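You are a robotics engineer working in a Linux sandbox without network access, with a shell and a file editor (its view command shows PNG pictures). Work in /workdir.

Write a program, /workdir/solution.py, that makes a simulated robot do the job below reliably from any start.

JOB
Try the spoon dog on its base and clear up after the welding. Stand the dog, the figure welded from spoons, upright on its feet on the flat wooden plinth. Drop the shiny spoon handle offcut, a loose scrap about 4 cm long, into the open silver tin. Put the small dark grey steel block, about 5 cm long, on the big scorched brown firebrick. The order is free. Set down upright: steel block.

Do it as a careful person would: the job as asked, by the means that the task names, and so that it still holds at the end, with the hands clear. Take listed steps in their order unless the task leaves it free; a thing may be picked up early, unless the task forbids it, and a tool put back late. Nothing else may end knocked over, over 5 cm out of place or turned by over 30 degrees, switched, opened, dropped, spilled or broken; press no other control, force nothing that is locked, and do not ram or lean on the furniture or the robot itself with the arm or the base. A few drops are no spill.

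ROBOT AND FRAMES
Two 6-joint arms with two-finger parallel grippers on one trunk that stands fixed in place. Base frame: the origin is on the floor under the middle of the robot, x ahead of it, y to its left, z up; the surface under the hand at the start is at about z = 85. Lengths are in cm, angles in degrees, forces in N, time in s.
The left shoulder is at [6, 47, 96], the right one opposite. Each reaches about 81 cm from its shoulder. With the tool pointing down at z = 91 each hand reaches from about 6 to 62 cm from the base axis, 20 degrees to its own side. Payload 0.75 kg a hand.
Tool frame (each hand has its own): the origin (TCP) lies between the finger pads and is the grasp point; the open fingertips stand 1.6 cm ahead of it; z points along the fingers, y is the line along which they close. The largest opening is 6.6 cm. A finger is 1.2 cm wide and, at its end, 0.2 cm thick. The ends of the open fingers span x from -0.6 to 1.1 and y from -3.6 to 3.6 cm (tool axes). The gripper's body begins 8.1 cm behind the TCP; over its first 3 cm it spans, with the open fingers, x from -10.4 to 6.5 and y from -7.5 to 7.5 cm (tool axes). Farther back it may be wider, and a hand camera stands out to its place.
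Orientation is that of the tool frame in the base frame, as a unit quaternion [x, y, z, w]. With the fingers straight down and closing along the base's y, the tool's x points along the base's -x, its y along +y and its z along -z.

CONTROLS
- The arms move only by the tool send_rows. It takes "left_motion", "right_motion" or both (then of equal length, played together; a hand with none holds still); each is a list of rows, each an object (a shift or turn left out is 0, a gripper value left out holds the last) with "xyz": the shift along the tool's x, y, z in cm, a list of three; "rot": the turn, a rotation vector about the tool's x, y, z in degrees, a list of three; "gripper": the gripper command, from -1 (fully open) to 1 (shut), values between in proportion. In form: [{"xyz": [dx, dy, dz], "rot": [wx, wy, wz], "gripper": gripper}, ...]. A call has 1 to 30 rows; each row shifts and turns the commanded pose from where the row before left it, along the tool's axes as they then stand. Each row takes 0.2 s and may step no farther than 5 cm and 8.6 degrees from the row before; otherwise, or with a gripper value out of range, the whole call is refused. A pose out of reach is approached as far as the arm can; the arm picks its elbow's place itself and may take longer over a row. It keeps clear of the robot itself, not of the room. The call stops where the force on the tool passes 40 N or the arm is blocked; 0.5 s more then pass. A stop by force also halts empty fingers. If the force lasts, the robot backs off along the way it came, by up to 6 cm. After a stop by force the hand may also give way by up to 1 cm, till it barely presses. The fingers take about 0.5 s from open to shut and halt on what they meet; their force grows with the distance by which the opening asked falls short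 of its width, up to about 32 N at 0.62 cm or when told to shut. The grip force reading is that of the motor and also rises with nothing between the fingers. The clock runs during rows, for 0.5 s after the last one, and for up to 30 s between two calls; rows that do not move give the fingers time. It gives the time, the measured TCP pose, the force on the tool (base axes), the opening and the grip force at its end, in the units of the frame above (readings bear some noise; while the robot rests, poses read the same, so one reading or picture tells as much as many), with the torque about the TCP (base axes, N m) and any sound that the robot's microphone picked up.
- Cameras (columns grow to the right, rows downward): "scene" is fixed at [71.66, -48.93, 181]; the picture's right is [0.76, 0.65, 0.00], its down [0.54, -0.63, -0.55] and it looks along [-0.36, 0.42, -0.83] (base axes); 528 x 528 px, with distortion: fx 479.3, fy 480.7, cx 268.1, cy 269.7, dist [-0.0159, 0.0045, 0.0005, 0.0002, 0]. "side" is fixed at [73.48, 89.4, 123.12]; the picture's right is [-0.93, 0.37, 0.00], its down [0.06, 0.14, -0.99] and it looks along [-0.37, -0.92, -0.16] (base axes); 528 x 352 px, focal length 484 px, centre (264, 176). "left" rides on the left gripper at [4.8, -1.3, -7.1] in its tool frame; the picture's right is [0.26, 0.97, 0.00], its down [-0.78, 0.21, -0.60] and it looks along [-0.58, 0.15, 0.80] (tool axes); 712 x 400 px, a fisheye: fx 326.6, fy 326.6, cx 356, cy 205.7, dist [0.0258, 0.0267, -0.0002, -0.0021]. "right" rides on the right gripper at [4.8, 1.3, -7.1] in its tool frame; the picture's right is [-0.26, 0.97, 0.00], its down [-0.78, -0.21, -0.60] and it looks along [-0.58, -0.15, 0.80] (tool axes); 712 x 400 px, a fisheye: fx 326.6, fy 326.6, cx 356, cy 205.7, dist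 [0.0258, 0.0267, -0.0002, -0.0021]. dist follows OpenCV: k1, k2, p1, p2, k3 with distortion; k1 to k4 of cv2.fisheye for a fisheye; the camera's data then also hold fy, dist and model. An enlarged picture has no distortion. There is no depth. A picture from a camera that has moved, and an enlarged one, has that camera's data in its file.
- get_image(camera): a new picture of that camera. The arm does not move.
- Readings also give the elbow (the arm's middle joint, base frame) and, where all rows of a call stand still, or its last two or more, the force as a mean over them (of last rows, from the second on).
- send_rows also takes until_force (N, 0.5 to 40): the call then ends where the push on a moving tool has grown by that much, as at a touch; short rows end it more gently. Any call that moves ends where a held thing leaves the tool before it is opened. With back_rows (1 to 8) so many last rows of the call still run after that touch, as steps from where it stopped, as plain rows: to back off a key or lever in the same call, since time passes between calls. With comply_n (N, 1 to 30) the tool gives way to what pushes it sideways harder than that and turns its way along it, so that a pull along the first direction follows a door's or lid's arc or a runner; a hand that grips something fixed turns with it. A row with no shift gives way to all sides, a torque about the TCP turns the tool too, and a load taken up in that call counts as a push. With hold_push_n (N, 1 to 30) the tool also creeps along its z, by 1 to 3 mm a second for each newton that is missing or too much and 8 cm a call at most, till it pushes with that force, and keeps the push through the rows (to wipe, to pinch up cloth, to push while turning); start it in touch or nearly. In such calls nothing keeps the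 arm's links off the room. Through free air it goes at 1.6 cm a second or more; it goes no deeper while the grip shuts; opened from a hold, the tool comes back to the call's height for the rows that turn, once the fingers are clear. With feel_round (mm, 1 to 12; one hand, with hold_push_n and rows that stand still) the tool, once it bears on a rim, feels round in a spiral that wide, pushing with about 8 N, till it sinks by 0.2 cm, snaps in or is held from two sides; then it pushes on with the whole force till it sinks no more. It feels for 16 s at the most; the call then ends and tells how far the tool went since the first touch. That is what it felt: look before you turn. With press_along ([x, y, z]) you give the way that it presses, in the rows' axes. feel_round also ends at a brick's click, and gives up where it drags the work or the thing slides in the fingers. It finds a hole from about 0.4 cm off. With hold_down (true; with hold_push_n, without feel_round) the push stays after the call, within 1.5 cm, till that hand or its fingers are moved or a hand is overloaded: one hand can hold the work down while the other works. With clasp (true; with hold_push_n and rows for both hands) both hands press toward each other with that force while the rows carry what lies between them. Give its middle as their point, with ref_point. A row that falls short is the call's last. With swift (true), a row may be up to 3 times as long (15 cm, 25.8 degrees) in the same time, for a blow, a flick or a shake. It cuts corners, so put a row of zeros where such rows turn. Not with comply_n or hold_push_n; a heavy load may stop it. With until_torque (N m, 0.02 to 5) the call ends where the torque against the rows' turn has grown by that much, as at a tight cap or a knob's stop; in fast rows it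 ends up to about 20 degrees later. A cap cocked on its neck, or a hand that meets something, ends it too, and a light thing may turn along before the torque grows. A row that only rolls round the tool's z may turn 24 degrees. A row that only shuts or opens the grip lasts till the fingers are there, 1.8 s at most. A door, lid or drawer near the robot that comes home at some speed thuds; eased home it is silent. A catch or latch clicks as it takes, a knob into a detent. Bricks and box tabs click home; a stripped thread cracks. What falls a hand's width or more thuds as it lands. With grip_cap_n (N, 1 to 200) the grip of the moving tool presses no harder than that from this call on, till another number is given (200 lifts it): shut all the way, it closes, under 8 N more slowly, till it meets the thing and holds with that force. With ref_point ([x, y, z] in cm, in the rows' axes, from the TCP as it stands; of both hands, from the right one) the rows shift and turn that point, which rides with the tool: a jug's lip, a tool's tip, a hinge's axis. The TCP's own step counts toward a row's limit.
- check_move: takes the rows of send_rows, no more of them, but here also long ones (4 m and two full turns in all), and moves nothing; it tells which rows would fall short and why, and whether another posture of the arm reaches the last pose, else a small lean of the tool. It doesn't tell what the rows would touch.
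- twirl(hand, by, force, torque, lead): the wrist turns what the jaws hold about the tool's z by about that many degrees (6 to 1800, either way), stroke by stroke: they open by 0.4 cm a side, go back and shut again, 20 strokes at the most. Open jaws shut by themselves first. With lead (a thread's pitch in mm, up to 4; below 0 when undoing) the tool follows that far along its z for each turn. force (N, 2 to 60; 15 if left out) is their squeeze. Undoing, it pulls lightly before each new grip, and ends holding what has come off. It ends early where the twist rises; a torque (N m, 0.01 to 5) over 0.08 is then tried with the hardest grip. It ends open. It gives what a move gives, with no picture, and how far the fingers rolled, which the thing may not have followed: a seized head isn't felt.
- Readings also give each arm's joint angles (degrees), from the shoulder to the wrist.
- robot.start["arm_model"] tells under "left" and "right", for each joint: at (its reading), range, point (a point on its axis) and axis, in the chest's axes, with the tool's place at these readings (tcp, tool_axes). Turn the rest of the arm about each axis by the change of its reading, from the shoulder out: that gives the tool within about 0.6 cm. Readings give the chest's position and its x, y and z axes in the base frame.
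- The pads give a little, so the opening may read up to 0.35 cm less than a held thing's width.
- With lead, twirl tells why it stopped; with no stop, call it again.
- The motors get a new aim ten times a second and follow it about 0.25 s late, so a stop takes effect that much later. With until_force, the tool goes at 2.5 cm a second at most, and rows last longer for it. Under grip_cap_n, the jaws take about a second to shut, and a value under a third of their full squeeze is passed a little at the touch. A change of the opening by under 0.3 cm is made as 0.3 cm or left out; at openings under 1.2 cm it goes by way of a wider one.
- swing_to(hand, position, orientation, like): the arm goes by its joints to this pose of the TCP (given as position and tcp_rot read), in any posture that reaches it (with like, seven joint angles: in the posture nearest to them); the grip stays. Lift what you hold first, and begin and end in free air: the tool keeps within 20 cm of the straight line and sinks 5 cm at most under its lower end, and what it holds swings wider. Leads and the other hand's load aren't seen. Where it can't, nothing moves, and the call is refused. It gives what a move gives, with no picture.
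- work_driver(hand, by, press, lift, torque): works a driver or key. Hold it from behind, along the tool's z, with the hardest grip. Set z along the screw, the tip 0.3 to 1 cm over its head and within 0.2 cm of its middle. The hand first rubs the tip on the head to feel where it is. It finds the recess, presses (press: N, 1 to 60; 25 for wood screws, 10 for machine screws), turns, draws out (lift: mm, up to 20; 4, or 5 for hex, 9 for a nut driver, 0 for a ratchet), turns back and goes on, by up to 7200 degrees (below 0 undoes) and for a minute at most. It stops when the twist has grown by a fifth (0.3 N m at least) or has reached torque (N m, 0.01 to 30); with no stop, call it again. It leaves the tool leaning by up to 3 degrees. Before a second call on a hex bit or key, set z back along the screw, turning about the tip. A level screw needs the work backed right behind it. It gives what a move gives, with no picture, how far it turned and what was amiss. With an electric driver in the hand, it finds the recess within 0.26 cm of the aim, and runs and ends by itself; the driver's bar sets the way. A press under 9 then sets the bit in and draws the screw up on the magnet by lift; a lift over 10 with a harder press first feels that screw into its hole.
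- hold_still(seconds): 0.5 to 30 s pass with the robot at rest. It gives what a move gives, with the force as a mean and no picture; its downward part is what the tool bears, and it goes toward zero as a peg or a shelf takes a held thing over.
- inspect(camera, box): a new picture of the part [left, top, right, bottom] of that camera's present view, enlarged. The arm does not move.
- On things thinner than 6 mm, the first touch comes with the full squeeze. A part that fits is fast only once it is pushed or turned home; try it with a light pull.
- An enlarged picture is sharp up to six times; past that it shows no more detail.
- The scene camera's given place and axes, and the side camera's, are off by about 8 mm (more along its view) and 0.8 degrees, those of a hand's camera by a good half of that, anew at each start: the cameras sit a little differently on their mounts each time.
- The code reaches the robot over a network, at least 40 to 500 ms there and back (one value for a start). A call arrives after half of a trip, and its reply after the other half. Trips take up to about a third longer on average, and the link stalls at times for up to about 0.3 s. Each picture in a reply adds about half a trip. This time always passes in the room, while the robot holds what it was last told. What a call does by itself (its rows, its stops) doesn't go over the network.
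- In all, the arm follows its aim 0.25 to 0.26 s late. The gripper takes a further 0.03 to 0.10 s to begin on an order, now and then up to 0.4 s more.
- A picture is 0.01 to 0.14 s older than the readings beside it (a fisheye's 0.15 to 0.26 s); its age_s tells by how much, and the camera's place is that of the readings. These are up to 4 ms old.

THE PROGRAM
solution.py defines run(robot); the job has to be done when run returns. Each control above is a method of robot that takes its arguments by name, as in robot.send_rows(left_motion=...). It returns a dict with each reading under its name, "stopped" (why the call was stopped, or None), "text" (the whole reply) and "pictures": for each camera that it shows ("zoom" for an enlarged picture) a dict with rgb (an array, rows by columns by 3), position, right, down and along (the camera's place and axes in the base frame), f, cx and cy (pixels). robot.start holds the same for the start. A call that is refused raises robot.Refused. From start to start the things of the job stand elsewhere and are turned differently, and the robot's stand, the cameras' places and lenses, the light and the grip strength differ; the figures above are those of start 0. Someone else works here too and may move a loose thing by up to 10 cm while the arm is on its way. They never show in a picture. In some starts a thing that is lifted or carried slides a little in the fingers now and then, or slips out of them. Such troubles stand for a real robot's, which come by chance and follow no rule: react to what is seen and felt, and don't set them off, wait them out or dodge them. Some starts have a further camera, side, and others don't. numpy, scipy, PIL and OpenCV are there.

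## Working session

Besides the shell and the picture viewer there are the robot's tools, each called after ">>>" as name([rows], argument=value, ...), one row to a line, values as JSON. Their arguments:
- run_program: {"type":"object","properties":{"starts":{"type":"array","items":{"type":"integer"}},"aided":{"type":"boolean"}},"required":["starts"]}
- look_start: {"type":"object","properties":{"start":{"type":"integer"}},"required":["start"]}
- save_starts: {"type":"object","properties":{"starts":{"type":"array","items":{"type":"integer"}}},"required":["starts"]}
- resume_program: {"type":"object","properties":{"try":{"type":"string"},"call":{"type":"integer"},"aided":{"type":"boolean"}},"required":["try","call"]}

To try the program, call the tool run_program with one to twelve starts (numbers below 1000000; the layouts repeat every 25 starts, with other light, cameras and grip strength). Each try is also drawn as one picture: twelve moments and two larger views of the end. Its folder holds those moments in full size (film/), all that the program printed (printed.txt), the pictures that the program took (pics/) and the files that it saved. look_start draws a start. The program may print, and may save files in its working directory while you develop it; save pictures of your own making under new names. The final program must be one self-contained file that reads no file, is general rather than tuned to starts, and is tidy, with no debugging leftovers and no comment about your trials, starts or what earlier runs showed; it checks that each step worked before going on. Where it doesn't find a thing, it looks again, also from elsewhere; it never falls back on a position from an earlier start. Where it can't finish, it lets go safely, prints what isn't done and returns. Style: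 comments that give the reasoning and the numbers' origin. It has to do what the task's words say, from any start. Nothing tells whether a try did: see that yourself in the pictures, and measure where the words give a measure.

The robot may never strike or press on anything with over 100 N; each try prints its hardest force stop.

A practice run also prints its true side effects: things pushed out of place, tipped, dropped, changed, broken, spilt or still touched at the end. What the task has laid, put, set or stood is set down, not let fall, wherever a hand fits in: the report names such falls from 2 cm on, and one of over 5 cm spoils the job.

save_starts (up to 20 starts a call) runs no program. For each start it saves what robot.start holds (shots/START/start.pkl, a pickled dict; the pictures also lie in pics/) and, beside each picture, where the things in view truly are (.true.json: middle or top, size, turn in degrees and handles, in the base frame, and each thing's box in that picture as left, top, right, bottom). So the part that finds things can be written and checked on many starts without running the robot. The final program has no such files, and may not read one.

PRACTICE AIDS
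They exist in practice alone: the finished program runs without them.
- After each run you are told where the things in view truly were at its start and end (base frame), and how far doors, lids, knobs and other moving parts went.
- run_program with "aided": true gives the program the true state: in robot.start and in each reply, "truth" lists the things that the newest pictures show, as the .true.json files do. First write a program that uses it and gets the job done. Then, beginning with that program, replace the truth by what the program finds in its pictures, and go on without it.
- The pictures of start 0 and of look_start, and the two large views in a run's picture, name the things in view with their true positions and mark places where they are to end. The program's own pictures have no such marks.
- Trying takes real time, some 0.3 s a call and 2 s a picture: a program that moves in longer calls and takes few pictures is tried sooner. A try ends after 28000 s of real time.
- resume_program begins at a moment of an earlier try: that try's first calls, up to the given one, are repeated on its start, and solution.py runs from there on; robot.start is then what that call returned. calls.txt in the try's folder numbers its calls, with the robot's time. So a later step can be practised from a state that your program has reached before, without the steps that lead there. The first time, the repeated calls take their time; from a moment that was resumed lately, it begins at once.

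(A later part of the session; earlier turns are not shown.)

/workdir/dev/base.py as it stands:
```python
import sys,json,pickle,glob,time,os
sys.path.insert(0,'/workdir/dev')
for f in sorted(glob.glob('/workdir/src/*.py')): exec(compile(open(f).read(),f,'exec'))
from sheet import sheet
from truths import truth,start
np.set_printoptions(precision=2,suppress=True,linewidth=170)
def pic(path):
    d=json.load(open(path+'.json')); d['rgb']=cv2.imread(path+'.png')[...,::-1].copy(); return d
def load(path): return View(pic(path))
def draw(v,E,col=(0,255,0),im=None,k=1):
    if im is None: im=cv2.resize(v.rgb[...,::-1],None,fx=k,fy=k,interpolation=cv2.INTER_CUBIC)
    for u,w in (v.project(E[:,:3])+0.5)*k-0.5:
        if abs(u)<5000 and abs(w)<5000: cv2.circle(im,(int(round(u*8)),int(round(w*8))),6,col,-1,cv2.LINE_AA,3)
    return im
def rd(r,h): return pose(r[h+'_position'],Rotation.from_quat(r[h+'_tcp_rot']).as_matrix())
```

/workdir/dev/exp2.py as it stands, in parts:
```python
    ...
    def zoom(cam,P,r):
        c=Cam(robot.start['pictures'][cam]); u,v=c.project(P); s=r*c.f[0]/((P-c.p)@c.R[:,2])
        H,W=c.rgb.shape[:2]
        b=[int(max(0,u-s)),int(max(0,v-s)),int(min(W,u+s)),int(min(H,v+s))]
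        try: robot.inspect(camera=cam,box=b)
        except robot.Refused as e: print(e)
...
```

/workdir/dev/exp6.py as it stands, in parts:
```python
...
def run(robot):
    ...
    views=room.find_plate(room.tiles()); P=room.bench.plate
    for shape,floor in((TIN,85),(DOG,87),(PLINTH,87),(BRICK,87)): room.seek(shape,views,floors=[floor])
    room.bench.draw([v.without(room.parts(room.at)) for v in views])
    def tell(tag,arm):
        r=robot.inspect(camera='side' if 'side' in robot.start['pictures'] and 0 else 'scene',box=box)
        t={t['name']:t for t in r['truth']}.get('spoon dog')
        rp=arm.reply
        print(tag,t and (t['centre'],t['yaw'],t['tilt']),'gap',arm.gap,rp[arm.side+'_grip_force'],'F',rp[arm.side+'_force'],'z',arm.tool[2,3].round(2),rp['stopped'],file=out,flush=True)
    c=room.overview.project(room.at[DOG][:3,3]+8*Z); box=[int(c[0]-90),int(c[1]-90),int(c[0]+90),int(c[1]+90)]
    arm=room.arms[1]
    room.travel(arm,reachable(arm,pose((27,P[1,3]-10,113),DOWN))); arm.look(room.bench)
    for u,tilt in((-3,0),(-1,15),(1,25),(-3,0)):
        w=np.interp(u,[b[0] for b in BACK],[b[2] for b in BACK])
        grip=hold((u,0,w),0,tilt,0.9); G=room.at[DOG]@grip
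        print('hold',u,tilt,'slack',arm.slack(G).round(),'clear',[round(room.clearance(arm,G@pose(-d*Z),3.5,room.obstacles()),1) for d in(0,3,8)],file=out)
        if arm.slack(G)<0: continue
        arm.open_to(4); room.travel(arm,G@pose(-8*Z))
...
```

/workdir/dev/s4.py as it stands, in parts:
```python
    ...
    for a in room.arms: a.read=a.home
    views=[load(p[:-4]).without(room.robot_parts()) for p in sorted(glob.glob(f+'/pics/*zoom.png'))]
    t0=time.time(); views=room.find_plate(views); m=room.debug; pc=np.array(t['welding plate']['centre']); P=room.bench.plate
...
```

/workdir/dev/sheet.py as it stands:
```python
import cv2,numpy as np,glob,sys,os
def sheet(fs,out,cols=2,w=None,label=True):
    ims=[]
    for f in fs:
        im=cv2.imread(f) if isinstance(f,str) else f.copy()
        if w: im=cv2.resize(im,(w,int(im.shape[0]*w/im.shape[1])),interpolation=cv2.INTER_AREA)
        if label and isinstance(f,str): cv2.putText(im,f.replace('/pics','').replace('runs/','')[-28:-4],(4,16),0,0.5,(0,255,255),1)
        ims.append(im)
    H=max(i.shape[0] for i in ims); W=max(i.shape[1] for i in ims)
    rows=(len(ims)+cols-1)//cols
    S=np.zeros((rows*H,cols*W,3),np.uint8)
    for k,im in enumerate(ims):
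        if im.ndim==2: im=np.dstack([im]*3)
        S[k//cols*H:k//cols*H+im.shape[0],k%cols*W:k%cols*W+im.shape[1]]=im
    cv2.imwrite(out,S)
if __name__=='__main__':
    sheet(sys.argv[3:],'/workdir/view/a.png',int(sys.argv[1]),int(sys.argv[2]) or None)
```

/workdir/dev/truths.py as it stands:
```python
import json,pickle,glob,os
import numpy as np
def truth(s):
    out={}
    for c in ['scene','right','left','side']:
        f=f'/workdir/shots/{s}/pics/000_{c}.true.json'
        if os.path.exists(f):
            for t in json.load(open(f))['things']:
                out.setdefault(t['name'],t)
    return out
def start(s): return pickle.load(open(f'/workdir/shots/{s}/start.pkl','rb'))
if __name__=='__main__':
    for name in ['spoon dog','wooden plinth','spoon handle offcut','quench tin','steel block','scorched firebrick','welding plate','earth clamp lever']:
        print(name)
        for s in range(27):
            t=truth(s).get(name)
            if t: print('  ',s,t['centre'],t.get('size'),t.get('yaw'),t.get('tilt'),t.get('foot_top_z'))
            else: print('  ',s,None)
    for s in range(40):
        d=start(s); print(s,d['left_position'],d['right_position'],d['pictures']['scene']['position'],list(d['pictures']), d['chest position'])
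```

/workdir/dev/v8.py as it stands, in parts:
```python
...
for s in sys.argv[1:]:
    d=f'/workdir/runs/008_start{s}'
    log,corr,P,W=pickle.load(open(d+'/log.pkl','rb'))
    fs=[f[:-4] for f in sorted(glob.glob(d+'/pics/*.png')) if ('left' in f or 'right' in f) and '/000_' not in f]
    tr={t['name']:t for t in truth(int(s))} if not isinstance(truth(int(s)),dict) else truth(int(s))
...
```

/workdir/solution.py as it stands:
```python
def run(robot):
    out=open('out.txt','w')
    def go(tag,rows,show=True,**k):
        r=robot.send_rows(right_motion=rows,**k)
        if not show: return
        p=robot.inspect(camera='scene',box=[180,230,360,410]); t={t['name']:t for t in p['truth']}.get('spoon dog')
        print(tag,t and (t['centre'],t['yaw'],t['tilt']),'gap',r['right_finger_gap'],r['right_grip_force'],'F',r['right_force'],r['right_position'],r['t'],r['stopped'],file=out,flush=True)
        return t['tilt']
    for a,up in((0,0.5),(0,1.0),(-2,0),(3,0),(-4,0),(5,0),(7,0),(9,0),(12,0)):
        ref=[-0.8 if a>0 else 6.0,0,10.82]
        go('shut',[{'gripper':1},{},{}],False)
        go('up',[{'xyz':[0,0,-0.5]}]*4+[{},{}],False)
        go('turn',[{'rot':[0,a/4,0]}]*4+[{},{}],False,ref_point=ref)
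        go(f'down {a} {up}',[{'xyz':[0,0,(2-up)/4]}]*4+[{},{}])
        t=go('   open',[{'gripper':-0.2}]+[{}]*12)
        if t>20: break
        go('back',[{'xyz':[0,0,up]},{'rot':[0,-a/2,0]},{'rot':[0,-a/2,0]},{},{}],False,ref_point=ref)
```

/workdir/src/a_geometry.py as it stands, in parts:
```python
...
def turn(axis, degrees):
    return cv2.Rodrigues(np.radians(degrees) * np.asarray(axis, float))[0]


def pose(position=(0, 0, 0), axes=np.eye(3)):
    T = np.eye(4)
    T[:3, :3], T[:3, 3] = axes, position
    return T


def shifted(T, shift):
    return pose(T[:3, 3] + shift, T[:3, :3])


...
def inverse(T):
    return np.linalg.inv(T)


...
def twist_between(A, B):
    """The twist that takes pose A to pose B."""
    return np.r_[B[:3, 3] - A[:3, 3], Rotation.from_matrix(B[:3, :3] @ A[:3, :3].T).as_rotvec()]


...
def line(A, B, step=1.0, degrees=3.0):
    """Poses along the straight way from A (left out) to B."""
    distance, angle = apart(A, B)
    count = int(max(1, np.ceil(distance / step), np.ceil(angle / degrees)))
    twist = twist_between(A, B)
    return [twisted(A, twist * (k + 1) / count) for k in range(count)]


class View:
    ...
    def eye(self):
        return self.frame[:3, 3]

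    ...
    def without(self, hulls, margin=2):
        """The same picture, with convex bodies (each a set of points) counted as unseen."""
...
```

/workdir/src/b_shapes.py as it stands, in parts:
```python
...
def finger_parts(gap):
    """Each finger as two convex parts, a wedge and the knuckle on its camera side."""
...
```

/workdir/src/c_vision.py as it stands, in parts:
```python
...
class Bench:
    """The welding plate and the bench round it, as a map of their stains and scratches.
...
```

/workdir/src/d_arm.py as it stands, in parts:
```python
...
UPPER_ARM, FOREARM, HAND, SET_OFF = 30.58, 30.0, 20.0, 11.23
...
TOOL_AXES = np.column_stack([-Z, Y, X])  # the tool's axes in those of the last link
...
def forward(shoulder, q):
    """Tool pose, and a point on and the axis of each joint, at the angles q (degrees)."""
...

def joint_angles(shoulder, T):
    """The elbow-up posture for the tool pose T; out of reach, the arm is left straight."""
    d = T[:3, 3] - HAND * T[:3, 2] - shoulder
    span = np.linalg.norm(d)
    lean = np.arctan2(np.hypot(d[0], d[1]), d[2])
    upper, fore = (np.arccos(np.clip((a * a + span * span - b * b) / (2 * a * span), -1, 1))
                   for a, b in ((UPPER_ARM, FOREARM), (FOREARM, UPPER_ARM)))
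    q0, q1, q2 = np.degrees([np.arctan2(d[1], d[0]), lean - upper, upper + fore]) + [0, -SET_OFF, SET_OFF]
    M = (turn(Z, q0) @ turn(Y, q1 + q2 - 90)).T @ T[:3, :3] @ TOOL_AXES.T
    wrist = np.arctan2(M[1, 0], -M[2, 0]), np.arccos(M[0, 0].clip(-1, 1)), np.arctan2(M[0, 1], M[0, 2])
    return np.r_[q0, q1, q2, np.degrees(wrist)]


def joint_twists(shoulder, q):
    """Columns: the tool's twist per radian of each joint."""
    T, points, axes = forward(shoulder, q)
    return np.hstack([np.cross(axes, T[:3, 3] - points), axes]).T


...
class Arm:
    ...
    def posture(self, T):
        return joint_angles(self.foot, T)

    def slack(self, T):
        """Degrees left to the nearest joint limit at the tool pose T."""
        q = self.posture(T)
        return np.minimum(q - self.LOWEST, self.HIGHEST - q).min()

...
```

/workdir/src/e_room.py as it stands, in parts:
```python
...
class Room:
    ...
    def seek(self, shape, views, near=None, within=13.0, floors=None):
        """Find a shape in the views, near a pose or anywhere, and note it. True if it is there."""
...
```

```bash
cd /workdir && cat runs/011_start0/out.txt
```

```text
down 0 0.5 ([43.5, -12.1, 96.8], -151.0, 0) gap 0.82 32.2 F [17.3, 15.2, 3.4] [41.21, -13.89, 98.64] 35.0 None
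   open ([43.3, -11.8, 96.2], -151.0, 0) gap 3.93 0.1 F [7.0, 6.0, -2.3] [41.21, -13.88, 98.69] 38.9 None
down 0 1.0 ([43.5, -12.1, 97.3], -151.0, 0) gap 0.82 31.9 F [15.5, 13.9, 4.2] [41.24, -13.97, 99.25] 48.4 None
   open ([43.3, -11.8, 96.2], -150.0, 0) gap 3.93 0.2 F [12.0, 11.4, 2.9] [41.22, -14.0, 99.28] 52.2 None
down -2 0 ([43.2, -12.3, 96.2], -151.0, 0) gap 0.82 32.1 F [17.4, 15.5, 4.0] [40.93, -14.15, 98.51] 61.7 None
   open ([43.2, -12.3, 96.2], -151.0, 0) gap 3.93 0.1 F [13.2, 10.5, 2.2] [40.89, -14.15, 98.53] 65.6 None
down 3 0 ([43.2, -12.3, 96.2], -151.0, 0) gap 0.0 23.7 F [4.6, 3.1, 6.1] [41.72, -13.89, 99.76] 75.0 None
   open ([43.2, -12.3, 96.2], -151.0, 0) gap 3.99 0.1 F [3.7, 2.5, 5.2] [41.7, -13.88, 99.65] 79.0 None
down -4 0 ([42.7, -12.6, 97.0], -151.0, 4) gap 0.8 31.9 F [14.1, 12.8, 3.6] [40.61, -14.39, 98.63] 88.4 None
   open ([45.3, -11.3, 95.2], -147.0, 19) gap 3.99 0.1 F [5.3, 4.0, -1.4] [40.59, -14.38, 98.81] 92.3 None
down 5 0 ([46.1, -10.7, 94.3], -150.0, 28) gap 1.18 32.2 F [16.8, 14.6, 14.2] [41.97, -13.69, 99.58] 101.9 None
   open ([44.1, -9.6, 94.0], -130.0, 31) gap 3.97 0.1 F [4.5, 3.9, 4.2] [41.94, -13.7, 99.47] 105.8 None
```

```bash
cd /workdir && cat src/a_geometry.py > solution.py && cat >> solution.py <<'E'
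def run(robot):
    out=open('out.txt','w'); last=[robot.start]
    def rd(): r=last[0]; return pose(r['right_position'],Rotation.from_quat(r['right_tcp_rot']).as_matrix())
    def go(tag,rows,**k):
        r=last[0]=robot.send_rows(right_motion=rows,**k)
        if not tag: return
        p=robot.inspect(camera='scene',box=[180,230,360,410]); t={t['name']:t for t in p['truth']}.get('spoon dog')
        print(tag,t and (t['centre'],t['yaw'],t['tilt']),'gap',r['right_finger_gap'],r['right_grip_force'],'F',r['right_force'],r['right_position'],r['t'],r['stopped'],file=out,flush=True)
        return t
    def to(T,tag=None):
        rows=[];L=rd()
        for s in line(L,T,0.5,1.5):
            D=inverse(L)@s; rows.append({'xyz':D[:3,3].tolist(),'rot':np.degrees(twist_between(np.eye(4),D)[3:]).tolist()}); L=s
        return go(tag,rows+[{},{}])
    t=go('start',[{}]); G=rd(); c0=np.array(t['centre'])
    for a in (2,4,6,8,10,13):
        go(None,[{'gripper':1},{},{}])
        toe=pose((-0.8,0,10.82)); P=G@toe@pose(axes=turn(Y,a))@inverse(toe)
        to(shifted(P,1.5*Z)); to(shifted(P,0.5*Z)); to(shifted(P,0.1*Z),f'down {a}')
        t=go('   open',[{'gripper':-0.4}]+[{}]*15)
        if t['tilt']>0: break
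        G=shifted(G,(np.array(t['centre'])-c0)*[1,1,0]); c0=np.array(t['centre']); to(G); to(G)
E
```

```text
(no output)
```

>>> resume_program(try="009_start0", call=19, aided=true)

```text
start 0: the program ran to its end; ended at 41 s after 9 calls; force stops 0; side effects: spoon dog is still touched; picture: runs/012_start0/film.png
truly, at the start (base frame, cm): spoon dog middle [43.6, -12.2, 96.2], turned -152.0 degrees; wooden plinth middle [40.0, -33.6, 88.2], turned -172.0 degrees; spoon handle offcut middle [30.4, 9.5, 87.5], turned -112.0 degrees; quench tin middle [72.0, -18.6, 90.7], turned 3.0 degrees; steel block middle [25.6, -5.9, 88.2], turned -11.0 degrees; scorched firebrick middle [41.9, 6.8, 88.5], turned -90.0 degrees; bent spoon leg middle [32.9, 36.7, 91.1], turned -80.0 degrees; welding plate middle [38.8, -15.3, 86.0], turned -90.0 degrees; teaspoon middle [31.5, 51.0, 85.4], turned -90.0 degrees; teaspoon middle [39.9, 48.5, 85.4], turned -93.0 degrees; bent spoon leg middle [37.6, 29.5, 91.1], turned -110.0 degrees; teaspoon middle [44.6, 48.0, 85.4], turned -86.0 degrees; spoon handle middle [34.1, 62.5, 85.4], turned to 0.0 degrees (shut 0.0, open 90.0); spoon handle middle [39.2, 61.5, 85.4], turned to 0.0 degrees (shut 0.0, open 90.0); spoon handle middle [44.8, 61.5, 85.4], turned to 0.0 degrees (shut 0.0, open 90.0); earth clamp lever middle [26.3, 20.0, 89.8], turned to -1.0 degrees (shut 0.0, open 22.0)
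truly, at the end (base frame, cm): spoon dog middle [45.9, -10.6, 94.9], turned -146.0 degrees; wooden plinth middle [40.0, -33.6, 88.2], turned -172.0 degrees; spoon handle offcut middle [30.4, 9.5, 87.5], turned -112.0 degrees; quench tin middle [72.0, -18.6, 90.7], turned 3.0 degrees; steel block middle [25.6, -5.9, 88.2], turned -11.0 degrees; scorched firebrick middle [41.9, 6.8, 88.5], turned -90.0 degrees; welding plate middle [38.8, -15.3, 86.0], turned -90.0 degrees; bent spoon leg middle [32.9, 36.7, 91.1], turned -80.0 degrees; teaspoon middle [31.5, 51.0, 85.4], turned -90.0 degrees; teaspoon middle [39.9, 48.5, 85.4], turned -93.0 degrees; bent spoon leg middle [37.6, 29.5, 91.1], turned -110.0 degrees; spoon handle middle [34.1, 62.5, 85.4], turned to 0.0 degrees (shut 0.0, open 90.0); teaspoon middle [44.6, 48.0, 85.4], turned -86.0 degrees; spoon handle middle [39.2, 61.5, 85.4], turned to 0.0 degrees (shut 0.0, open 90.0); earth clamp lever middle [26.3, 20.0, 89.8], turned to -1.0 degrees (shut 0.0, open 22.0); spoon handle middle [44.8, 61.5, 85.4], turned to 0.0 degrees (shut 0.0, open 90.0)
truly, parts that move: spoon handle turns from 0 (shut) to 90 (open) degrees: 0 at the start, 0 to 0 on the way, 0 at the end; spoon handle turns from 0 (shut) to 90 (open) degrees: 0 at the start, 0 to 0 on the way, 0 at the end; spoon handle turns from 0 (shut) to 90 (open) degrees: 0 at the start, 0 to 0 on the way, 0 at the end; earth clamp lever turns from 0 (shut) to 22 (open) degrees: -1 at the start, -1 to -1 on the way, -1 at the end
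```

```bash
cd /workdir && cat runs/012_start0/out.txt
```

```text
start ([43.6, -12.2, 96.2], -152.0, 0) gap 3.99 0.0 F [15.7, 15.0, 3.1] [41.32, -13.91, 98.07] 28.6 None
down 2 ([43.9, -11.9, 96.1], -151.0, 2) gap 0.82 32.0 F [3.6, 4.6, 6.1] [41.68, -13.69, 98.1] 36.1 None
   open ([45.9, -10.6, 94.9], -146.0, 22) gap 4.62 0.1 F [1.7, 2.2, 3.4] [41.77, -13.76, 98.02] 40.6 None
```

```bash
cd /workdir
cat > dev/rel.py <<'E'
def run(robot):
    out=open('out.txt','w'); last=[robot.start]
    def rd(): r=last[0]; return pose(r['right_position'],Rotation.from_quat(r['right_tcp_rot']).as_matrix())
    def go(tag,rows,**k):
        r=last[0]=robot.send_rows(right_motion=rows,**k)
        if not tag: return
        p=robot.inspect(camera='scene',box=[180,230,360,410]); t={t['name']:t for t in p['truth']}.get('spoon dog')
        e=twist_between(G0,rd()) if G0 is not None else np.zeros(6)
        print(tag,t and (t['centre'],t['yaw'],t['tilt']),'gap',r['right_finger_gap'],r['right_grip_force'],'F',r['right_force'],e[:3].round(2),np.degrees(e[3:]@rd()[:3,:3]).round(1),r['t'],r['stopped'] or '',file=out,flush=True)
        return t
    def to(T,tag=None,pace=0.5,**k):
        rows=[];L=rd()
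        for s in line(L,T,pace,1.5):
            D=inverse(L)@s; rows.append({'xyz':D[:3,3].tolist(),'rot':np.degrees(twist_between(np.eye(4),D)[3:]).tolist()}); L=s
        return go(tag,rows+[{},{}],**k)
    G0=None
    t=go('start',[{}]); G=G0=rd(); c0=np.array(t['centre'])
    for a,roll in CASES:
        go(None,[{'gripper':1},{},{}],grip_cap_n=200)
        toe=pose((-0.8 if a>0 else 6,-4*np.sign(roll),10.82)); P=G@toe@pose(axes=turn(Y,a)@turn(X,-roll))@inverse(toe)
        to(shifted(P,1.5*Z)); to(shifted(P,0.5*Z),f'above {a} {roll}'); to(shifted(P,-0.3*Z),'   down',0.2)
        t=release(go)
        if t['tilt']>0: break
        G=shifted(G,(np.array(t['centre'])-c0)*[1,1,0]); c0=np.array(t['centre']); to(G); to(G)
CASES=[(0,0),(-2,0),(2,0),(-4,0),(0,2),(4,0),(-6,0)]
def release(go):
    go('   weak',[{'gripper':1},{},{},{}],grip_cap_n=3)
    go('   slide',[{'xyz':[0,0,0.1]}]*5+[{},{}])
    return go('   open',[{'gripper':0}]+[{}]*15)
E
cat src/a_geometry.py dev/rel.py > solution.py
```

```text
(no output)
```

>>> resume_program(try="009_start0", call=19, aided=true)

```text
start 0: the program ran to its end; ended at 46 s after 14 calls; force stops 0; side effects: spoon dog is still touched; picture: runs/013_start0/film.png
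truly, at the start (base frame, cm): spoon dog middle [43.6, -12.2, 96.2], turned -152.0 degrees; wooden plinth middle [40.0, -33.6, 88.2], turned -172.0 degrees; spoon handle offcut middle [30.4, 9.5, 87.5], turned -112.0 degrees; quench tin middle [72.0, -18.6, 90.7], turned 3.0 degrees; steel block middle [25.6, -5.9, 88.2], turned -11.0 degrees; scorched firebrick middle [41.9, 6.8, 88.5], turned -90.0 degrees; bent spoon leg middle [32.9, 36.7, 91.1], turned -80.0 degrees; welding plate middle [38.8, -15.3, 86.0], turned -90.0 degrees; teaspoon middle [31.5, 51.0, 85.4], turned -90.0 degrees; teaspoon middle [39.9, 48.5, 85.4], turned -93.0 degrees; bent spoon leg middle [37.6, 29.5, 91.1], turned -110.0 degrees; teaspoon middle [44.6, 48.0, 85.4], turned -86.0 degrees; spoon handle middle [34.1, 62.5, 85.4], turned to 0.0 degrees (shut 0.0, open 90.0); spoon handle middle [39.2, 61.5, 85.4], turned to 0.0 degrees (shut 0.0, open 90.0); spoon handle middle [44.8, 61.5, 85.4], turned to 0.0 degrees (shut 0.0, open 90.0); earth clamp lever middle [26.3, 20.0, 89.8], turned to -1.0 degrees (shut 0.0, open 22.0)
truly, at the end (base frame, cm): spoon dog middle [41.8, -12.8, 93.1], turned -146.0 degrees; wooden plinth middle [40.0, -33.6, 88.2], turned -172.0 degrees; spoon handle offcut middle [30.4, 9.5, 87.5], turned -112.0 degrees; quench tin middle [72.0, -18.6, 90.7], turned 3.0 degrees; steel block middle [25.6, -5.9, 88.2], turned -11.0 degrees; scorched firebrick middle [41.9, 6.8, 88.5], turned -90.0 degrees; welding plate middle [38.8, -15.3, 86.0], turned -90.0 degrees; bent spoon leg middle [32.9, 36.7, 91.1], turned -80.0 degrees; teaspoon middle [31.5, 51.0, 85.4], turned -90.0 degrees; teaspoon middle [39.9, 48.5, 85.4], turned -93.0 degrees; bent spoon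 leg middle [37.6, 29.5, 91.1], turned -110.0 degrees; spoon handle middle [34.1, 62.5, 85.4], turned to 0.0 degrees (shut 0.0, open 90.0); teaspoon middle [44.6, 48.0, 85.4], turned -86.0 degrees; spoon handle middle [39.2, 61.5, 85.4], turned to 0.0 degrees (shut 0.0, open 90.0); earth clamp lever middle [26.3, 20.0, 89.8], turned to -1.0 degrees (shut 0.0, open 22.0); spoon handle middle [44.8, 61.5, 85.4], turned to 0.0 degrees (shut 0.0, open 90.0)
truly, parts that move: spoon handle turns from 0 (shut) to 90 (open) degrees: 0 at the start, 0 to 0 on the way, 0 at the end; spoon handle turns from 0 (shut) to 90 (open) degrees: 0 at the start, 0 to 0 on the way, 0 at the end; spoon handle turns from 0 (shut) to 90 (open) degrees: 0 at the start, 0 to 0 on the way, 0 at the end; earth clamp lever turns from 0 (shut) to 22 (open) degrees: -1 at the start, -1 to -1 on the way, -1 at the end
```

```bash
cd /workdir && cat runs/013_start0/out.txt
```

```text
start ([43.6, -12.2, 96.2], -152.0, 0) gap 3.99 0.0 F [15.7, 15.0, 3.1] [0. 0. 0.] [0. 0. 0.] 28.6 
above 0 0 ([43.6, -12.2, 97.4], -152.0, 0) gap 0.82 32.4 F [5.5, 4.5, -2.5] [ 0.02 -0.04  1.13] [ 0.1 -0.3  0.4] 34.0 
   down ([43.6, -12.0, 96.5], -151.0, 0) gap 0.82 31.9 F [7.8, 7.6, 2.2] [0.02 0.1  0.24] [-0.4 -0.7 -0.1] 37.1 
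   weak ([42.4, -12.4, 94.5], -148.0, 34) gap 0.88 2.9 F [5.6, 4.3, 0.8] [0.02 0.08 0.23] [-0.4 -0.7 -0.1] 38.9 
   slide ([42.4, -12.5, 93.8], -148.0, 34) gap 0.88 2.7 F [11.7, 9.4, 3.3] [-0.05  0.04 -0.4 ] [-0.3 -0.5 -0.1] 41.5 
   open ([41.8, -12.8, 93.1], -146.0, 39) gap 3.3 0.0 F [2.6, 3.7, -2.1] [-0.05  0.03 -0.37] [-0.3 -0.5 -0. ] 46.0 
```

```bash
cd /workdir && sed -i "s/to(shifted(P,-0.3\*Z),'   down',0.2)/to(shifted(P,-1.0*Z),'   down',0.15)/" dev/rel.py && cat src/a_geometry.py dev/rel.py > solution.py
```

```text
(no output)
```

>>> resume_program(try="009_start0", call=19, aided=true)

```text
start 0: the program ran to its end; ended at 155 s after 84 calls; force stops 0; side effects: spoon dog is still touched; picture: runs/014_start0/film.png
truly, at the start (base frame, cm): spoon dog middle [43.6, -12.2, 96.2], turned -152.0 degrees; wooden plinth middle [40.0, -33.6, 88.2], turned -172.0 degrees; spoon handle offcut middle [30.4, 9.5, 87.5], turned -112.0 degrees; quench tin middle [72.0, -18.6, 90.7], turned 3.0 degrees; steel block middle [25.6, -5.9, 88.2], turned -11.0 degrees; scorched firebrick middle [41.9, 6.8, 88.5], turned -90.0 degrees; bent spoon leg middle [32.9, 36.7, 91.1], turned -80.0 degrees; welding plate middle [38.8, -15.3, 86.0], turned -90.0 degrees; teaspoon middle [31.5, 51.0, 85.4], turned -90.0 degrees; teaspoon middle [39.9, 48.5, 85.4], turned -93.0 degrees; bent spoon leg middle [37.6, 29.5, 91.1], turned -110.0 degrees; teaspoon middle [44.6, 48.0, 85.4], turned -86.0 degrees; spoon handle middle [34.1, 62.5, 85.4], turned to 0.0 degrees (shut 0.0, open 90.0); spoon handle middle [39.2, 61.5, 85.4], turned to 0.0 degrees (shut 0.0, open 90.0); spoon handle middle [44.8, 61.5, 85.4], turned to 0.0 degrees (shut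 0.0, open 90.0); earth clamp lever middle [26.3, 20.0, 89.8], turned to -1.0 degrees (shut 0.0, open 22.0)
truly, at the end (base frame, cm): spoon dog middle [45.5, -10.2, 94.7], turned -147.0 degrees; wooden plinth middle [40.0, -33.6, 88.2], turned -172.0 degrees; spoon handle offcut middle [30.4, 9.5, 87.5], turned -112.0 degrees; quench tin middle [72.0, -18.6, 90.7], turned 3.0 degrees; steel block middle [25.6, -5.9, 88.2], turned -11.0 degrees; scorched firebrick middle [41.9, 6.8, 88.5], turned -90.0 degrees; welding plate middle [38.8, -15.3, 86.0], turned -90.0 degrees; bent spoon leg middle [32.9, 36.7, 91.1], turned -80.0 degrees; teaspoon middle [31.5, 51.0, 85.4], turned -90.0 degrees; teaspoon middle [39.9, 48.5, 85.4], turned -93.0 degrees; bent spoon leg middle [37.6, 29.5, 91.1], turned -110.0 degrees; spoon handle middle [34.1, 62.5, 85.4], turned to 0.0 degrees (shut 0.0, open 90.0); teaspoon middle [44.6, 48.0, 85.4], turned -86.0 degrees; spoon handle middle [39.2, 61.5, 85.4], turned to 0.0 degrees (shut 0.0, open 90.0); earth clamp lever middle [26.3, 20.0, 89.8], turned to -1.0 degrees (shut 0.0, open 22.0); earth clamp middle [26.3, 19.5, 86.2], turned -90.0 degrees
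truly, parts that move: spoon handle turns from 0 (shut) to 90 (open) degrees: 0 at the start, 0 to 0 on the way, 0 at the end; spoon handle turns from 0 (shut) to 90 (open) degrees: 0 at the start, 0 to 0 on the way, 0 at the end; spoon handle turns from 0 (shut) to 90 (open) degrees: 0 at the start, 0 to 0 on the way, 0 at the end; earth clamp lever turns from 0 (shut) to 22 (open) degrees: -1 at the start, -1 to -1 on the way, -1 at the end
```

```bash
cd /workdir && cat runs/014_start0/out.txt
```

```text
start ([43.6, -12.2, 96.2], -152.0, 0) gap 3.99 0.0 F [15.7, 15.0, 3.1] [0. 0. 0.] [0. 0. 0.] 28.6 
above 0 0 ([43.6, -12.2, 97.4], -152.0, 0) gap 0.82 32.4 F [-3.5, -3.8, -7.2] [-0.04 -0.09  1.19] [ 0.1 -0.1  0.4] 34.0 
   down ([43.7, -12.0, 96.2], -152.0, 0) gap 0.82 31.9 F [12.2, 11.0, 9.6] [ 0.12  0.04 -0.03] [-0.5 -1.5  0.2] 38.5 
   weak ([43.7, -12.1, 96.2], -152.0, 0) gap 0.88 2.3 F [12.2, 10.5, 6.7] [ 0.13  0.04 -0.26] [-0.6 -1.7 -0.2] 40.3 
   slide ([43.7, -12.0, 96.2], -151.0, 0) gap 0.63 20.4 F [2.1, 1.7, 0.4] [ 0.11  0.03 -0.45] [-0.6 -1.7 -0.2] 42.5 stopped in row 4 (right hand): the held thing left the tool; the commanded pose is now the measured one
   open ([43.7, -12.0, 96.2], -151.0, 0) gap 3.34 0.1 F [3.2, 3.2, 2.2] [ 0.09  0.02 -0.48] [-0.6 -1.7 -0.2] 47.0 
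above -2 0 ([43.4, -12.1, 97.1], -151.0, 2) gap 0.82 31.7 F [19.3, 16.9, 2.3] [-0.2   0.    0.73] [ 0.4 -1.9  0.1] 55.5 
   down ([43.3, -12.0, 96.2], -151.0, 0) gap 0.82 31.8 F [15.3, 14.4, 6.2] [-0.25  0.07 -0.03] [-0.2 -3.2  0.2] 59.2 
   weak ([43.3, -12.0, 96.2], -151.0, 0) gap 0.88 5.3 F [11.7, 10.4, 2.3] [-0.29  0.08 -0.02] [-0.4 -3.1 -0.2] 61.1 
   slide ([43.3, -12.0, 96.2], -151.0, 0) gap 0.88 3.6 F [8.2, 7.5, 3.8] [-0.31  0.11 -0.24] [-0.4 -3.3 -0.2] 63.6 
   open ([43.3, -12.0, 96.2], -151.0, 0) gap 3.3 0.2 F [7.2, 7.2, 3.3] [-0.32  0.13 -0.26] [-0.4 -3.4 -0.2] 68.0 
above 2 0 ([43.8, -11.7, 97.0], -151.0, 2) gap 0.82 32.2 F [2.8, 1.6, 5.3] [0.25 0.39 0.95] [0.  1.5 0. ] 76.6 
   down ([43.7, -11.8, 96.1], -152.0, 2) gap 0.61 32.0 F [7.8, 5.0, 16.1] [ 0.28  0.43 -0.49] [-0.2  1.2  0.4] 80.9 
   weak ([43.6, -11.8, 96.2], -152.0, 1) gap 0.61 3.7 F [3.5, 0.3, 7.5] [ 0.17  0.42 -0.78] [-0.1  1.6  0.4] 82.8 
   slide ([43.4, -11.8, 96.2], -152.0, 0) gap 0.46 4.8 F [6.1, 5.9, 3.5] [ 0.03  0.46 -1.47] [0.1 1.8 0.5] 85.6 stopped in row 7 (right hand): the held thing left the tool; the commanded pose is now the measured one
   open ([43.4, -11.8, 96.2], -152.0, 0) gap 3.28 0.0 F [4.5, 4.9, 2.7] [ 0.01  0.45 -1.51] [0.  1.9 0.5] 90.2 
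above -4 0 ([42.8, -12.0, 97.5], -151.0, 4) gap 0.82 31.4 F [17.8, 15.6, 1.9] [-0.84  0.07  0.96] [-0.1 -3.8 -0.2] 99.6 
   down ([42.6, -11.9, 96.2], -151.0, 0) gap 0.82 32.1 F [15.5, 15.4, 4.6] [-0.98  0.13 -0.06] [ 0.2 -5.  -0.2] 103.3 
   weak ([42.6, -11.9, 96.2], -151.0, 0) gap 0.88 5.7 F [10.8, 11.4, 2.2] [-0.97  0.13 -0.06] [-0.  -5.1 -0.1] 105.1 
   slide ([42.6, -11.9, 96.2], -151.0, 0) gap 0.88 3.3 F [12.5, 12.6, 5.1] [-1.    0.14 -0.14] [ 0.  -5.3 -0.1] 107.6 
   open ([42.6, -11.9, 96.2], -151.0, 0) gap 3.3 0.0 F [6.3, 7.6, 1.9] [-1.02  0.13 -0.15] [ 0.  -5.3 -0.1] 112.1 
above 0 2 ([42.7, -11.9, 96.3], -151.0, 1) gap 0.82 32.1 F [17.0, 17.6, 5.6] [-0.76  0.17  0.22] [-2.   0.5 -0.2] 120.8 
   down ([42.5, -11.9, 96.2], -151.0, 0) gap 0.82 31.8 F [11.7, 14.4, 11.7] [-0.92  0.23  0.07] [-3.  -0.8  0. ] 123.9 
   weak ([42.6, -11.9, 96.2], -150.0, 0) gap 0.88 5.1 F [5.3, 6.1, 3.5] [-0.85  0.12  0.06] [-2.6 -0.9  0. ] 125.8 
   slide ([42.6, -12.1, 96.2], -150.0, 0) gap 0.61 20.0 F [6.7, 6.5, 3.5] [-0.84  0.03 -0.53] [-2.7 -1.  -0.1] 128.4 stopped in row 7 (right hand): the held thing left the tool; the commanded pose is now the measured one
   open ([42.5, -12.1, 96.2], -150.0, 0) gap 3.32 0.1 F [5.1, 4.4, 3.3] [-0.85  0.02 -0.58] [-2.7 -1.  -0.1] 132.9 
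above 4 0 ([43.2, -11.6, 96.8], -150.0, 4) gap 0.84 31.8 F [1.4, 1.6, 4.9] [-0.23  0.51  0.89] [ 0.1  3.8 -0.2] 141.1 
   down ([43.1, -11.6, 96.1], -151.0, 3) gap 0.61 32.1 F [1.5, 2.1, 8.6] [-0.35  0.55 -0.42] [-0.8  2.9  0. ] 145.3 
   weak ([42.9, -11.7, 96.1], -150.0, 2) gap 0.59 3.1 F [-5.4, -2.4, 3.1] [-0.44  0.45 -0.88] [-0.8  3.5  0. ] 147.2 
   slide ([42.9, -11.7, 96.1], -149.0, 2) gap 0.53 1.3 F [2.8, 2.3, 6.3] [-0.44  0.46 -1.21] [-0.8  3.5  0. ] 149.7 
   open ([45.5, -10.2, 94.7], -147.0, 24) gap 3.34 0.1 F [1.0, 1.3, 4.8] [-0.44  0.47 -1.46] [-0.7  3.6  0.1] 154.2 
```

```bash
cd /workdir
python3 - <<'E'
s=open('/workdir/dev/rel.py').read()
s=s[:s.index('CASES=[')]
s=s.replace("for a,roll in CASES:","for a,roll,push in CASES:").replace("        t=release(go)","        if push: go('   push',[{'xyz':[-push/3,0,0]}]*3+[{},{}])\n        t=release(go)")
s+='''CASES=[(-2.5,0,0),(-1,0,0),(-4,2,0),(-6,-2,0),(-2.5,0,-0.6),(-2.5,0,0.6),(-8,0,0),(-2.5,0,-1.2),(-2.5,0,1.2)]
def release(go):
    return go('   open',[{'gripper':0}]+[{}]*15)
'''
open('/workdir/dev/relA.py','w').write(s)
E
cat src/a_geometry.py dev/relA.py > solution.py
```

```text
(no output)
```

>>> resume_program(try="009_start0", call=19, aided=true)

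```text
start 0: the program ran to its end; ended at 94 s after 40 calls; force stops 0; side effects: none; picture: runs/015_start0/film.png
truly, at the start (base frame, cm): spoon dog middle [43.6, -12.2, 96.2], turned -152.0 degrees; wooden plinth middle [40.0, -33.6, 88.2], turned -172.0 degrees; spoon handle offcut middle [30.4, 9.5, 87.5], turned -112.0 degrees; quench tin middle [72.0, -18.6, 90.7], turned 3.0 degrees; steel block middle [25.6, -5.9, 88.2], turned -11.0 degrees; scorched firebrick middle [41.9, 6.8, 88.5], turned -90.0 degrees; bent spoon leg middle [32.9, 36.7, 91.1], turned -80.0 degrees; welding plate middle [38.8, -15.3, 86.0], turned -90.0 degrees; teaspoon middle [31.5, 51.0, 85.4], turned -90.0 degrees; teaspoon middle [39.9, 48.5, 85.4], turned -93.0 degrees; bent spoon leg middle [37.6, 29.5, 91.1], turned -110.0 degrees; teaspoon middle [44.6, 48.0, 85.4], turned -86.0 degrees; spoon handle middle [34.1, 62.5, 85.4], turned to 0.0 degrees (shut 0.0, open 90.0); spoon handle middle [39.2, 61.5, 85.4], turned to 0.0 degrees (shut 0.0, open 90.0); spoon handle middle [44.8, 61.5, 85.4], turned to 0.0 degrees (shut 0.0, open 90.0); earth clamp lever middle [26.3, 20.0, 89.8], turned to -1.0 degrees (shut 0.0, open 22.0)
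truly, at the end (base frame, cm): spoon dog middle [43.3, -11.7, 95.4], turned -150.0 degrees; wooden plinth middle [40.0, -33.6, 88.2], turned -172.0 degrees; spoon handle offcut middle [30.4, 9.5, 87.5], turned -112.0 degrees; quench tin middle [72.0, -18.6, 90.7], turned 3.0 degrees; steel block middle [25.6, -5.9, 88.2], turned -11.0 degrees; scorched firebrick middle [41.9, 6.8, 88.5], turned -90.0 degrees; welding plate middle [38.8, -15.3, 86.0], turned -90.0 degrees; bent spoon leg middle [32.9, 36.7, 91.1], turned -80.0 degrees; teaspoon middle [31.5, 51.0, 85.4], turned -90.0 degrees; teaspoon middle [39.9, 48.5, 85.4], turned -93.0 degrees; bent spoon leg middle [37.6, 29.5, 91.1], turned -110.0 degrees; spoon handle middle [34.1, 62.5, 85.4], turned to 0.0 degrees (shut 0.0, open 90.0); teaspoon middle [44.6, 48.0, 85.4], turned -86.0 degrees; spoon handle middle [39.2, 61.5, 85.4], turned to 0.0 degrees (shut 0.0, open 90.0); earth clamp lever middle [26.3, 20.0, 89.8], turned to -1.0 degrees (shut 0.0, open 22.0); spoon handle middle [44.8, 61.5, 85.4], turned to 0.0 degrees (shut 0.0, open 90.0)
truly, parts that move: spoon handle turns from 0 (shut) to 90 (open) degrees: 0 at the start, 0 to 0 on the way, 0 at the end; spoon handle turns from 0 (shut) to 90 (open) degrees: 0 at the start, 0 to 0 on the way, 0 at the end; spoon handle turns from 0 (shut) to 90 (open) degrees: 0 at the start, 0 to 0 on the way, 0 at the end; earth clamp lever turns from 0 (shut) to 22 (open) degrees: -1 at the start, -1 to -1 on the way, -1 at the end
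```

```bash
cd /workdir && cat runs/015_start0/out.txt
```

```text
start ([43.6, -12.2, 96.2], -152.0, 0) gap 3.99 0.0 F [15.7, 15.0, 3.1] [0. 0. 0.] [0. 0. 0.] 28.6 
above -2.5 0 ([43.2, -12.3, 97.4], -152.0, 2) gap 0.82 32.4 F [18.4, 15.5, 2.4] [-0.45 -0.19  1.  ] [-0.2 -2.4  0.3] 34.0 
   down ([43.1, -12.3, 96.2], -151.0, 0) gap 0.82 32.0 F [15.8, 14.7, 4.7] [-0.54 -0.27 -0.03] [-0.5 -3.5  0.2] 37.9 
   open ([43.1, -12.3, 96.2], -151.0, 0) gap 3.32 0.1 F [10.0, 9.0, 2.2] [-0.58 -0.32 -0.06] [-0.4 -3.4  0.2] 42.3 
above -1 0 ([43.0, -12.2, 96.5], -151.0, 1) gap 0.82 32.2 F [18.9, 16.3, 2.5] [-0.46 -0.06  0.32] [ 0.4 -0.6  0.1] 50.9 
   down ([42.8, -12.3, 96.2], -151.0, 0) gap 0.82 31.7 F [17.0, 14.2, 5.9] [-0.69 -0.2   0.05] [-0.1 -2.1 -0. ] 54.2 
   open ([42.7, -12.3, 96.2], -151.0, 0) gap 3.32 0.1 F [6.4, 6.3, -0.3] [-0.86 -0.23 -0.13] [-0.3 -1.8 -0. ] 58.7 
above -4 2 ([42.2, -12.7, 97.5], -151.0, 3) gap 0.82 32.0 F [17.0, 15.9, 2.3] [-1.37 -0.63  1.1 ] [-2.1 -3.8 -0.1] 67.5 
   down ([42.0, -12.9, 96.2], -150.0, 0) gap 0.82 32.1 F [14.8, 14.5, 3.3] [-1.52 -0.83  0.02] [-2.5 -4.8 -0.2] 71.2 
   open ([42.0, -12.9, 96.2], -150.0, 0) gap 3.32 0.1 F [12.4, 10.4, 0.4] [-1.55 -0.88  0.04] [-2.5 -4.8 -0.2] 75.7 
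above -6 -2 ([40.8, -13.0, 97.8], -151.0, 4) gap 0.82 32.0 F [15.3, 15.9, 1.5] [-2.81 -0.92  1.26] [ 2.  -6.3  0.2] 85.1 
   down ([40.8, -13.0, 96.7], -151.0, 3) gap 0.82 32.1 F [-0.3, -0.5, -6.6] [-2.87 -0.91  0.27] [ 1.8 -6.6  0.1] 88.6 
   open ([43.3, -11.7, 95.4], -150.0, 16) gap 3.32 0.0 F [-0.3, 0.0, -2.1] [-2.87 -0.95  0.58] [ 1.9 -6.7 -0.1] 93.1 
```

```bash
cd /workdir
python3 - <<'E'
p='/workdir/src/d_arm.py'; s=open(p).read()
a=s.index('def joint_angles'); b=s.index('def joint_twists')
s=s[:a]+'''def joint_angles(shoulder, T):
    """The elbow-up posture for a tool pose, or for many; out of reach, the arm is left straight."""
    d = T[..., :3, 3] - HAND * T[..., :3, 2] - shoulder
    span = np.linalg.norm(d, axis=-1)
    upper, fore = (np.arccos(np.clip((a * a + span * span - b * b) / (2 * a * span), -1, 1))
                   for a, b in ((UPPER_ARM, FOREARM), (FOREARM, UPPER_ARM)))
    swing, lean = np.arctan2(d[..., 1], d[..., 0]), np.arccos(d[..., 2] / span)
    side = np.stack([-np.sin(swing), np.cos(swing), 0 * swing], -1)
    ahead = np.sin(lean + fore)[..., None] * np.cross(side, Z) + np.cos(lean + fore)[..., None] * Z
    M = np.stack([ahead, side, np.cross(ahead, side)], -2) @ T[..., :3, :3] @ TOOL_AXES.T
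    q = [swing, lean - upper, upper + fore, np.arctan2(M[..., 1, 0], -M[..., 2, 0]),
         np.arccos(M[..., 0, 0].clip(-1, 1)), np.arctan2(M[..., 0, 1], M[..., 0, 2])]
    return np.degrees(np.stack(q, -1)) + [0, -SET_OFF, SET_OFF, 0, 0, 0]


'''+s[b:]
s=s.replace('''        """Degrees left to the nearest joint limit at the tool pose T."""
        q = self.posture(T)
        return np.minimum(q - self.LOWEST, self.HIGHEST - q).min()''','''        """Degrees left to the nearest joint limit at the tool pose (or poses) T."""
        q = self.posture(T)
        return np.minimum(q - self.LOWEST, self.HIGHEST - q).min(-1)''')
open(p,'w').write(s)
E
cat > dev/k1.py <<'E'
from base import *
sh=np.array([6,-47,96.]); rng=np.random.default_rng(0)
qs=rng.uniform([-100,-40,35,-150,20,-160],[100,50,120,150,110,160],(200,6))
Ts=np.array([forward(sh,q)[0] for q in qs]); e=np.abs(joint_angles(sh,Ts)-qs).max(1); print((e>1e-6).sum(),joint_angles(sh,Ts[0]),qs[0])
# timing and scores of the small things with hand views
class R(Room):
    def __init__(s): s.at={}
for s in (1,7,13,6):
    d=f'/workdir/runs/008_start{s}'
    log,corr,P,W=pickle.load(open(d+'/log.pkl','rb'))
    room=R(); room.bench=Bench(P)
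    tiles=[load(f[:-4]) for f in sorted(glob.glob(d+'/pics/*zoom.png'))]; tiles=[v.at(corr@v.frame) for v in tiles]
    for shape,floor in((TIN,85),(DOG,87),(PLINTH,87),(BRICK,87)): room.seek(shape,tiles,floors=[floor])
    fs=[f[:-4] for f in sorted(glob.glob(d+'/pics/*.png')) if ('left' in f or 'right' in f) and '/000_' not in f]
    tr=truth(s); tr=tr if isinstance(tr,dict) else {t['name']:t for t in tr}
    hv=[]
    for f,l in zip(fs,log):
        v=load(f).at(l['mount']).without(finger_parts(l['gap']),margin=5); r,c=np.indices(v.open.shape); v.open[np.hypot(c-v.centre[0],r-v.centre[1])>365]=0
        hv.append((l['side']+' '+l['tag'],v.at(l['frame'])))
    for n,shape in(('spoon handle offcut',OFFCUT),('steel block',BLOCK)):
        T0=W@pose(np.r_[tr[n]['centre'][:2],87])
        def rep(tag,views,**k):
            t0=time.time(); room.seek(shape,views,floors=[87],**k); room.at.pop(shape,None)
            m=[(round(a,2),round(np.linalg.norm((T-T0)[:2,3]),1)) for a,T in room.debug]
            print(s,n[-6:],tag,'best',*m[0],'false',max([a for a,e in m if e>1.5],default=0),round(time.time()-t0,1),'s')
        rep('tiles+overviews',tiles+[v for t,v in hv if 'overview' in t])
        for t,v in hv:
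            if n in t: rep(t[-5:],[v],near=T0)
E
cd dev && python3 k1.py
```

```text
3 [  27.39  -15.72   38.48 -145.04   93.19  132.08] [  27.39  -15.72   38.48 -145.04   93.19  132.08]
1 offcut tiles+overviews best 0.49 43.6 false 0.49 1.9 s
1 offcut hover best 0.59 0.3 false 0.41 0.3 s
1 offcut  near best 0.61 0.3 false 0.51 0.2 s
1  block tiles+overviews best 0.62 0.2 false 0.22 0.8 s
1  block hover best 0.43 0.2 false 0.29 0.1 s
1  block  near best 0.53 0.2 false 0.34 0.1 s
1  block hover best 0.65 0.2 false 0.34 0.1 s
1  block  near best 0.74 0.2 false 0.32 0.1 s
7 offcut tiles+overviews best 0.64 0.2 false 0.41 1.4 s
7 offcut hover best 0.65 0.2 false 0.58 0.2 s
7 offcut  near best 0.73 0.1 false 0.41 0.1 s
7  block tiles+overviews best 0.34 0.2 false 0.28 0.6 s
7  block hover best 0.69 0.2 false 0.54 0.1 s
7  block  near best 0.43 8.0 false 0.43 0.1 s
13 offcut tiles+overviews best 0.59 0.2 false 0.45 1.5 s
13 offcut hover best 0.64 0.2 false 0.5 0.2 s
13 offcut  near best 0.7 0.2 false 0.42 0.1 s
13  block tiles+overviews best 0.56 0.2 false 0.26 0.6 s
13  block hover best 0.62 0.2 false 0.28 0.1 s
13  block  near best 0.7 0.2 false 0.33 0.1 s
6 offcut tiles+overviews best 0.62 0.2 false 0.43 1.2 s
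6 offcut hover best 0.64 0.2 false 0.41 0.2 s
6 offcut  near best 0.64 0.2 false 0.4 0.1 s
6  block tiles+overviews best 0.51 0.2 false 0.47 0.6 s
6  block hover best 0.43 0.1 false 0.33 0.1 s
6  block  near best 0.47 0.1 false 0.32 0.1 s
```

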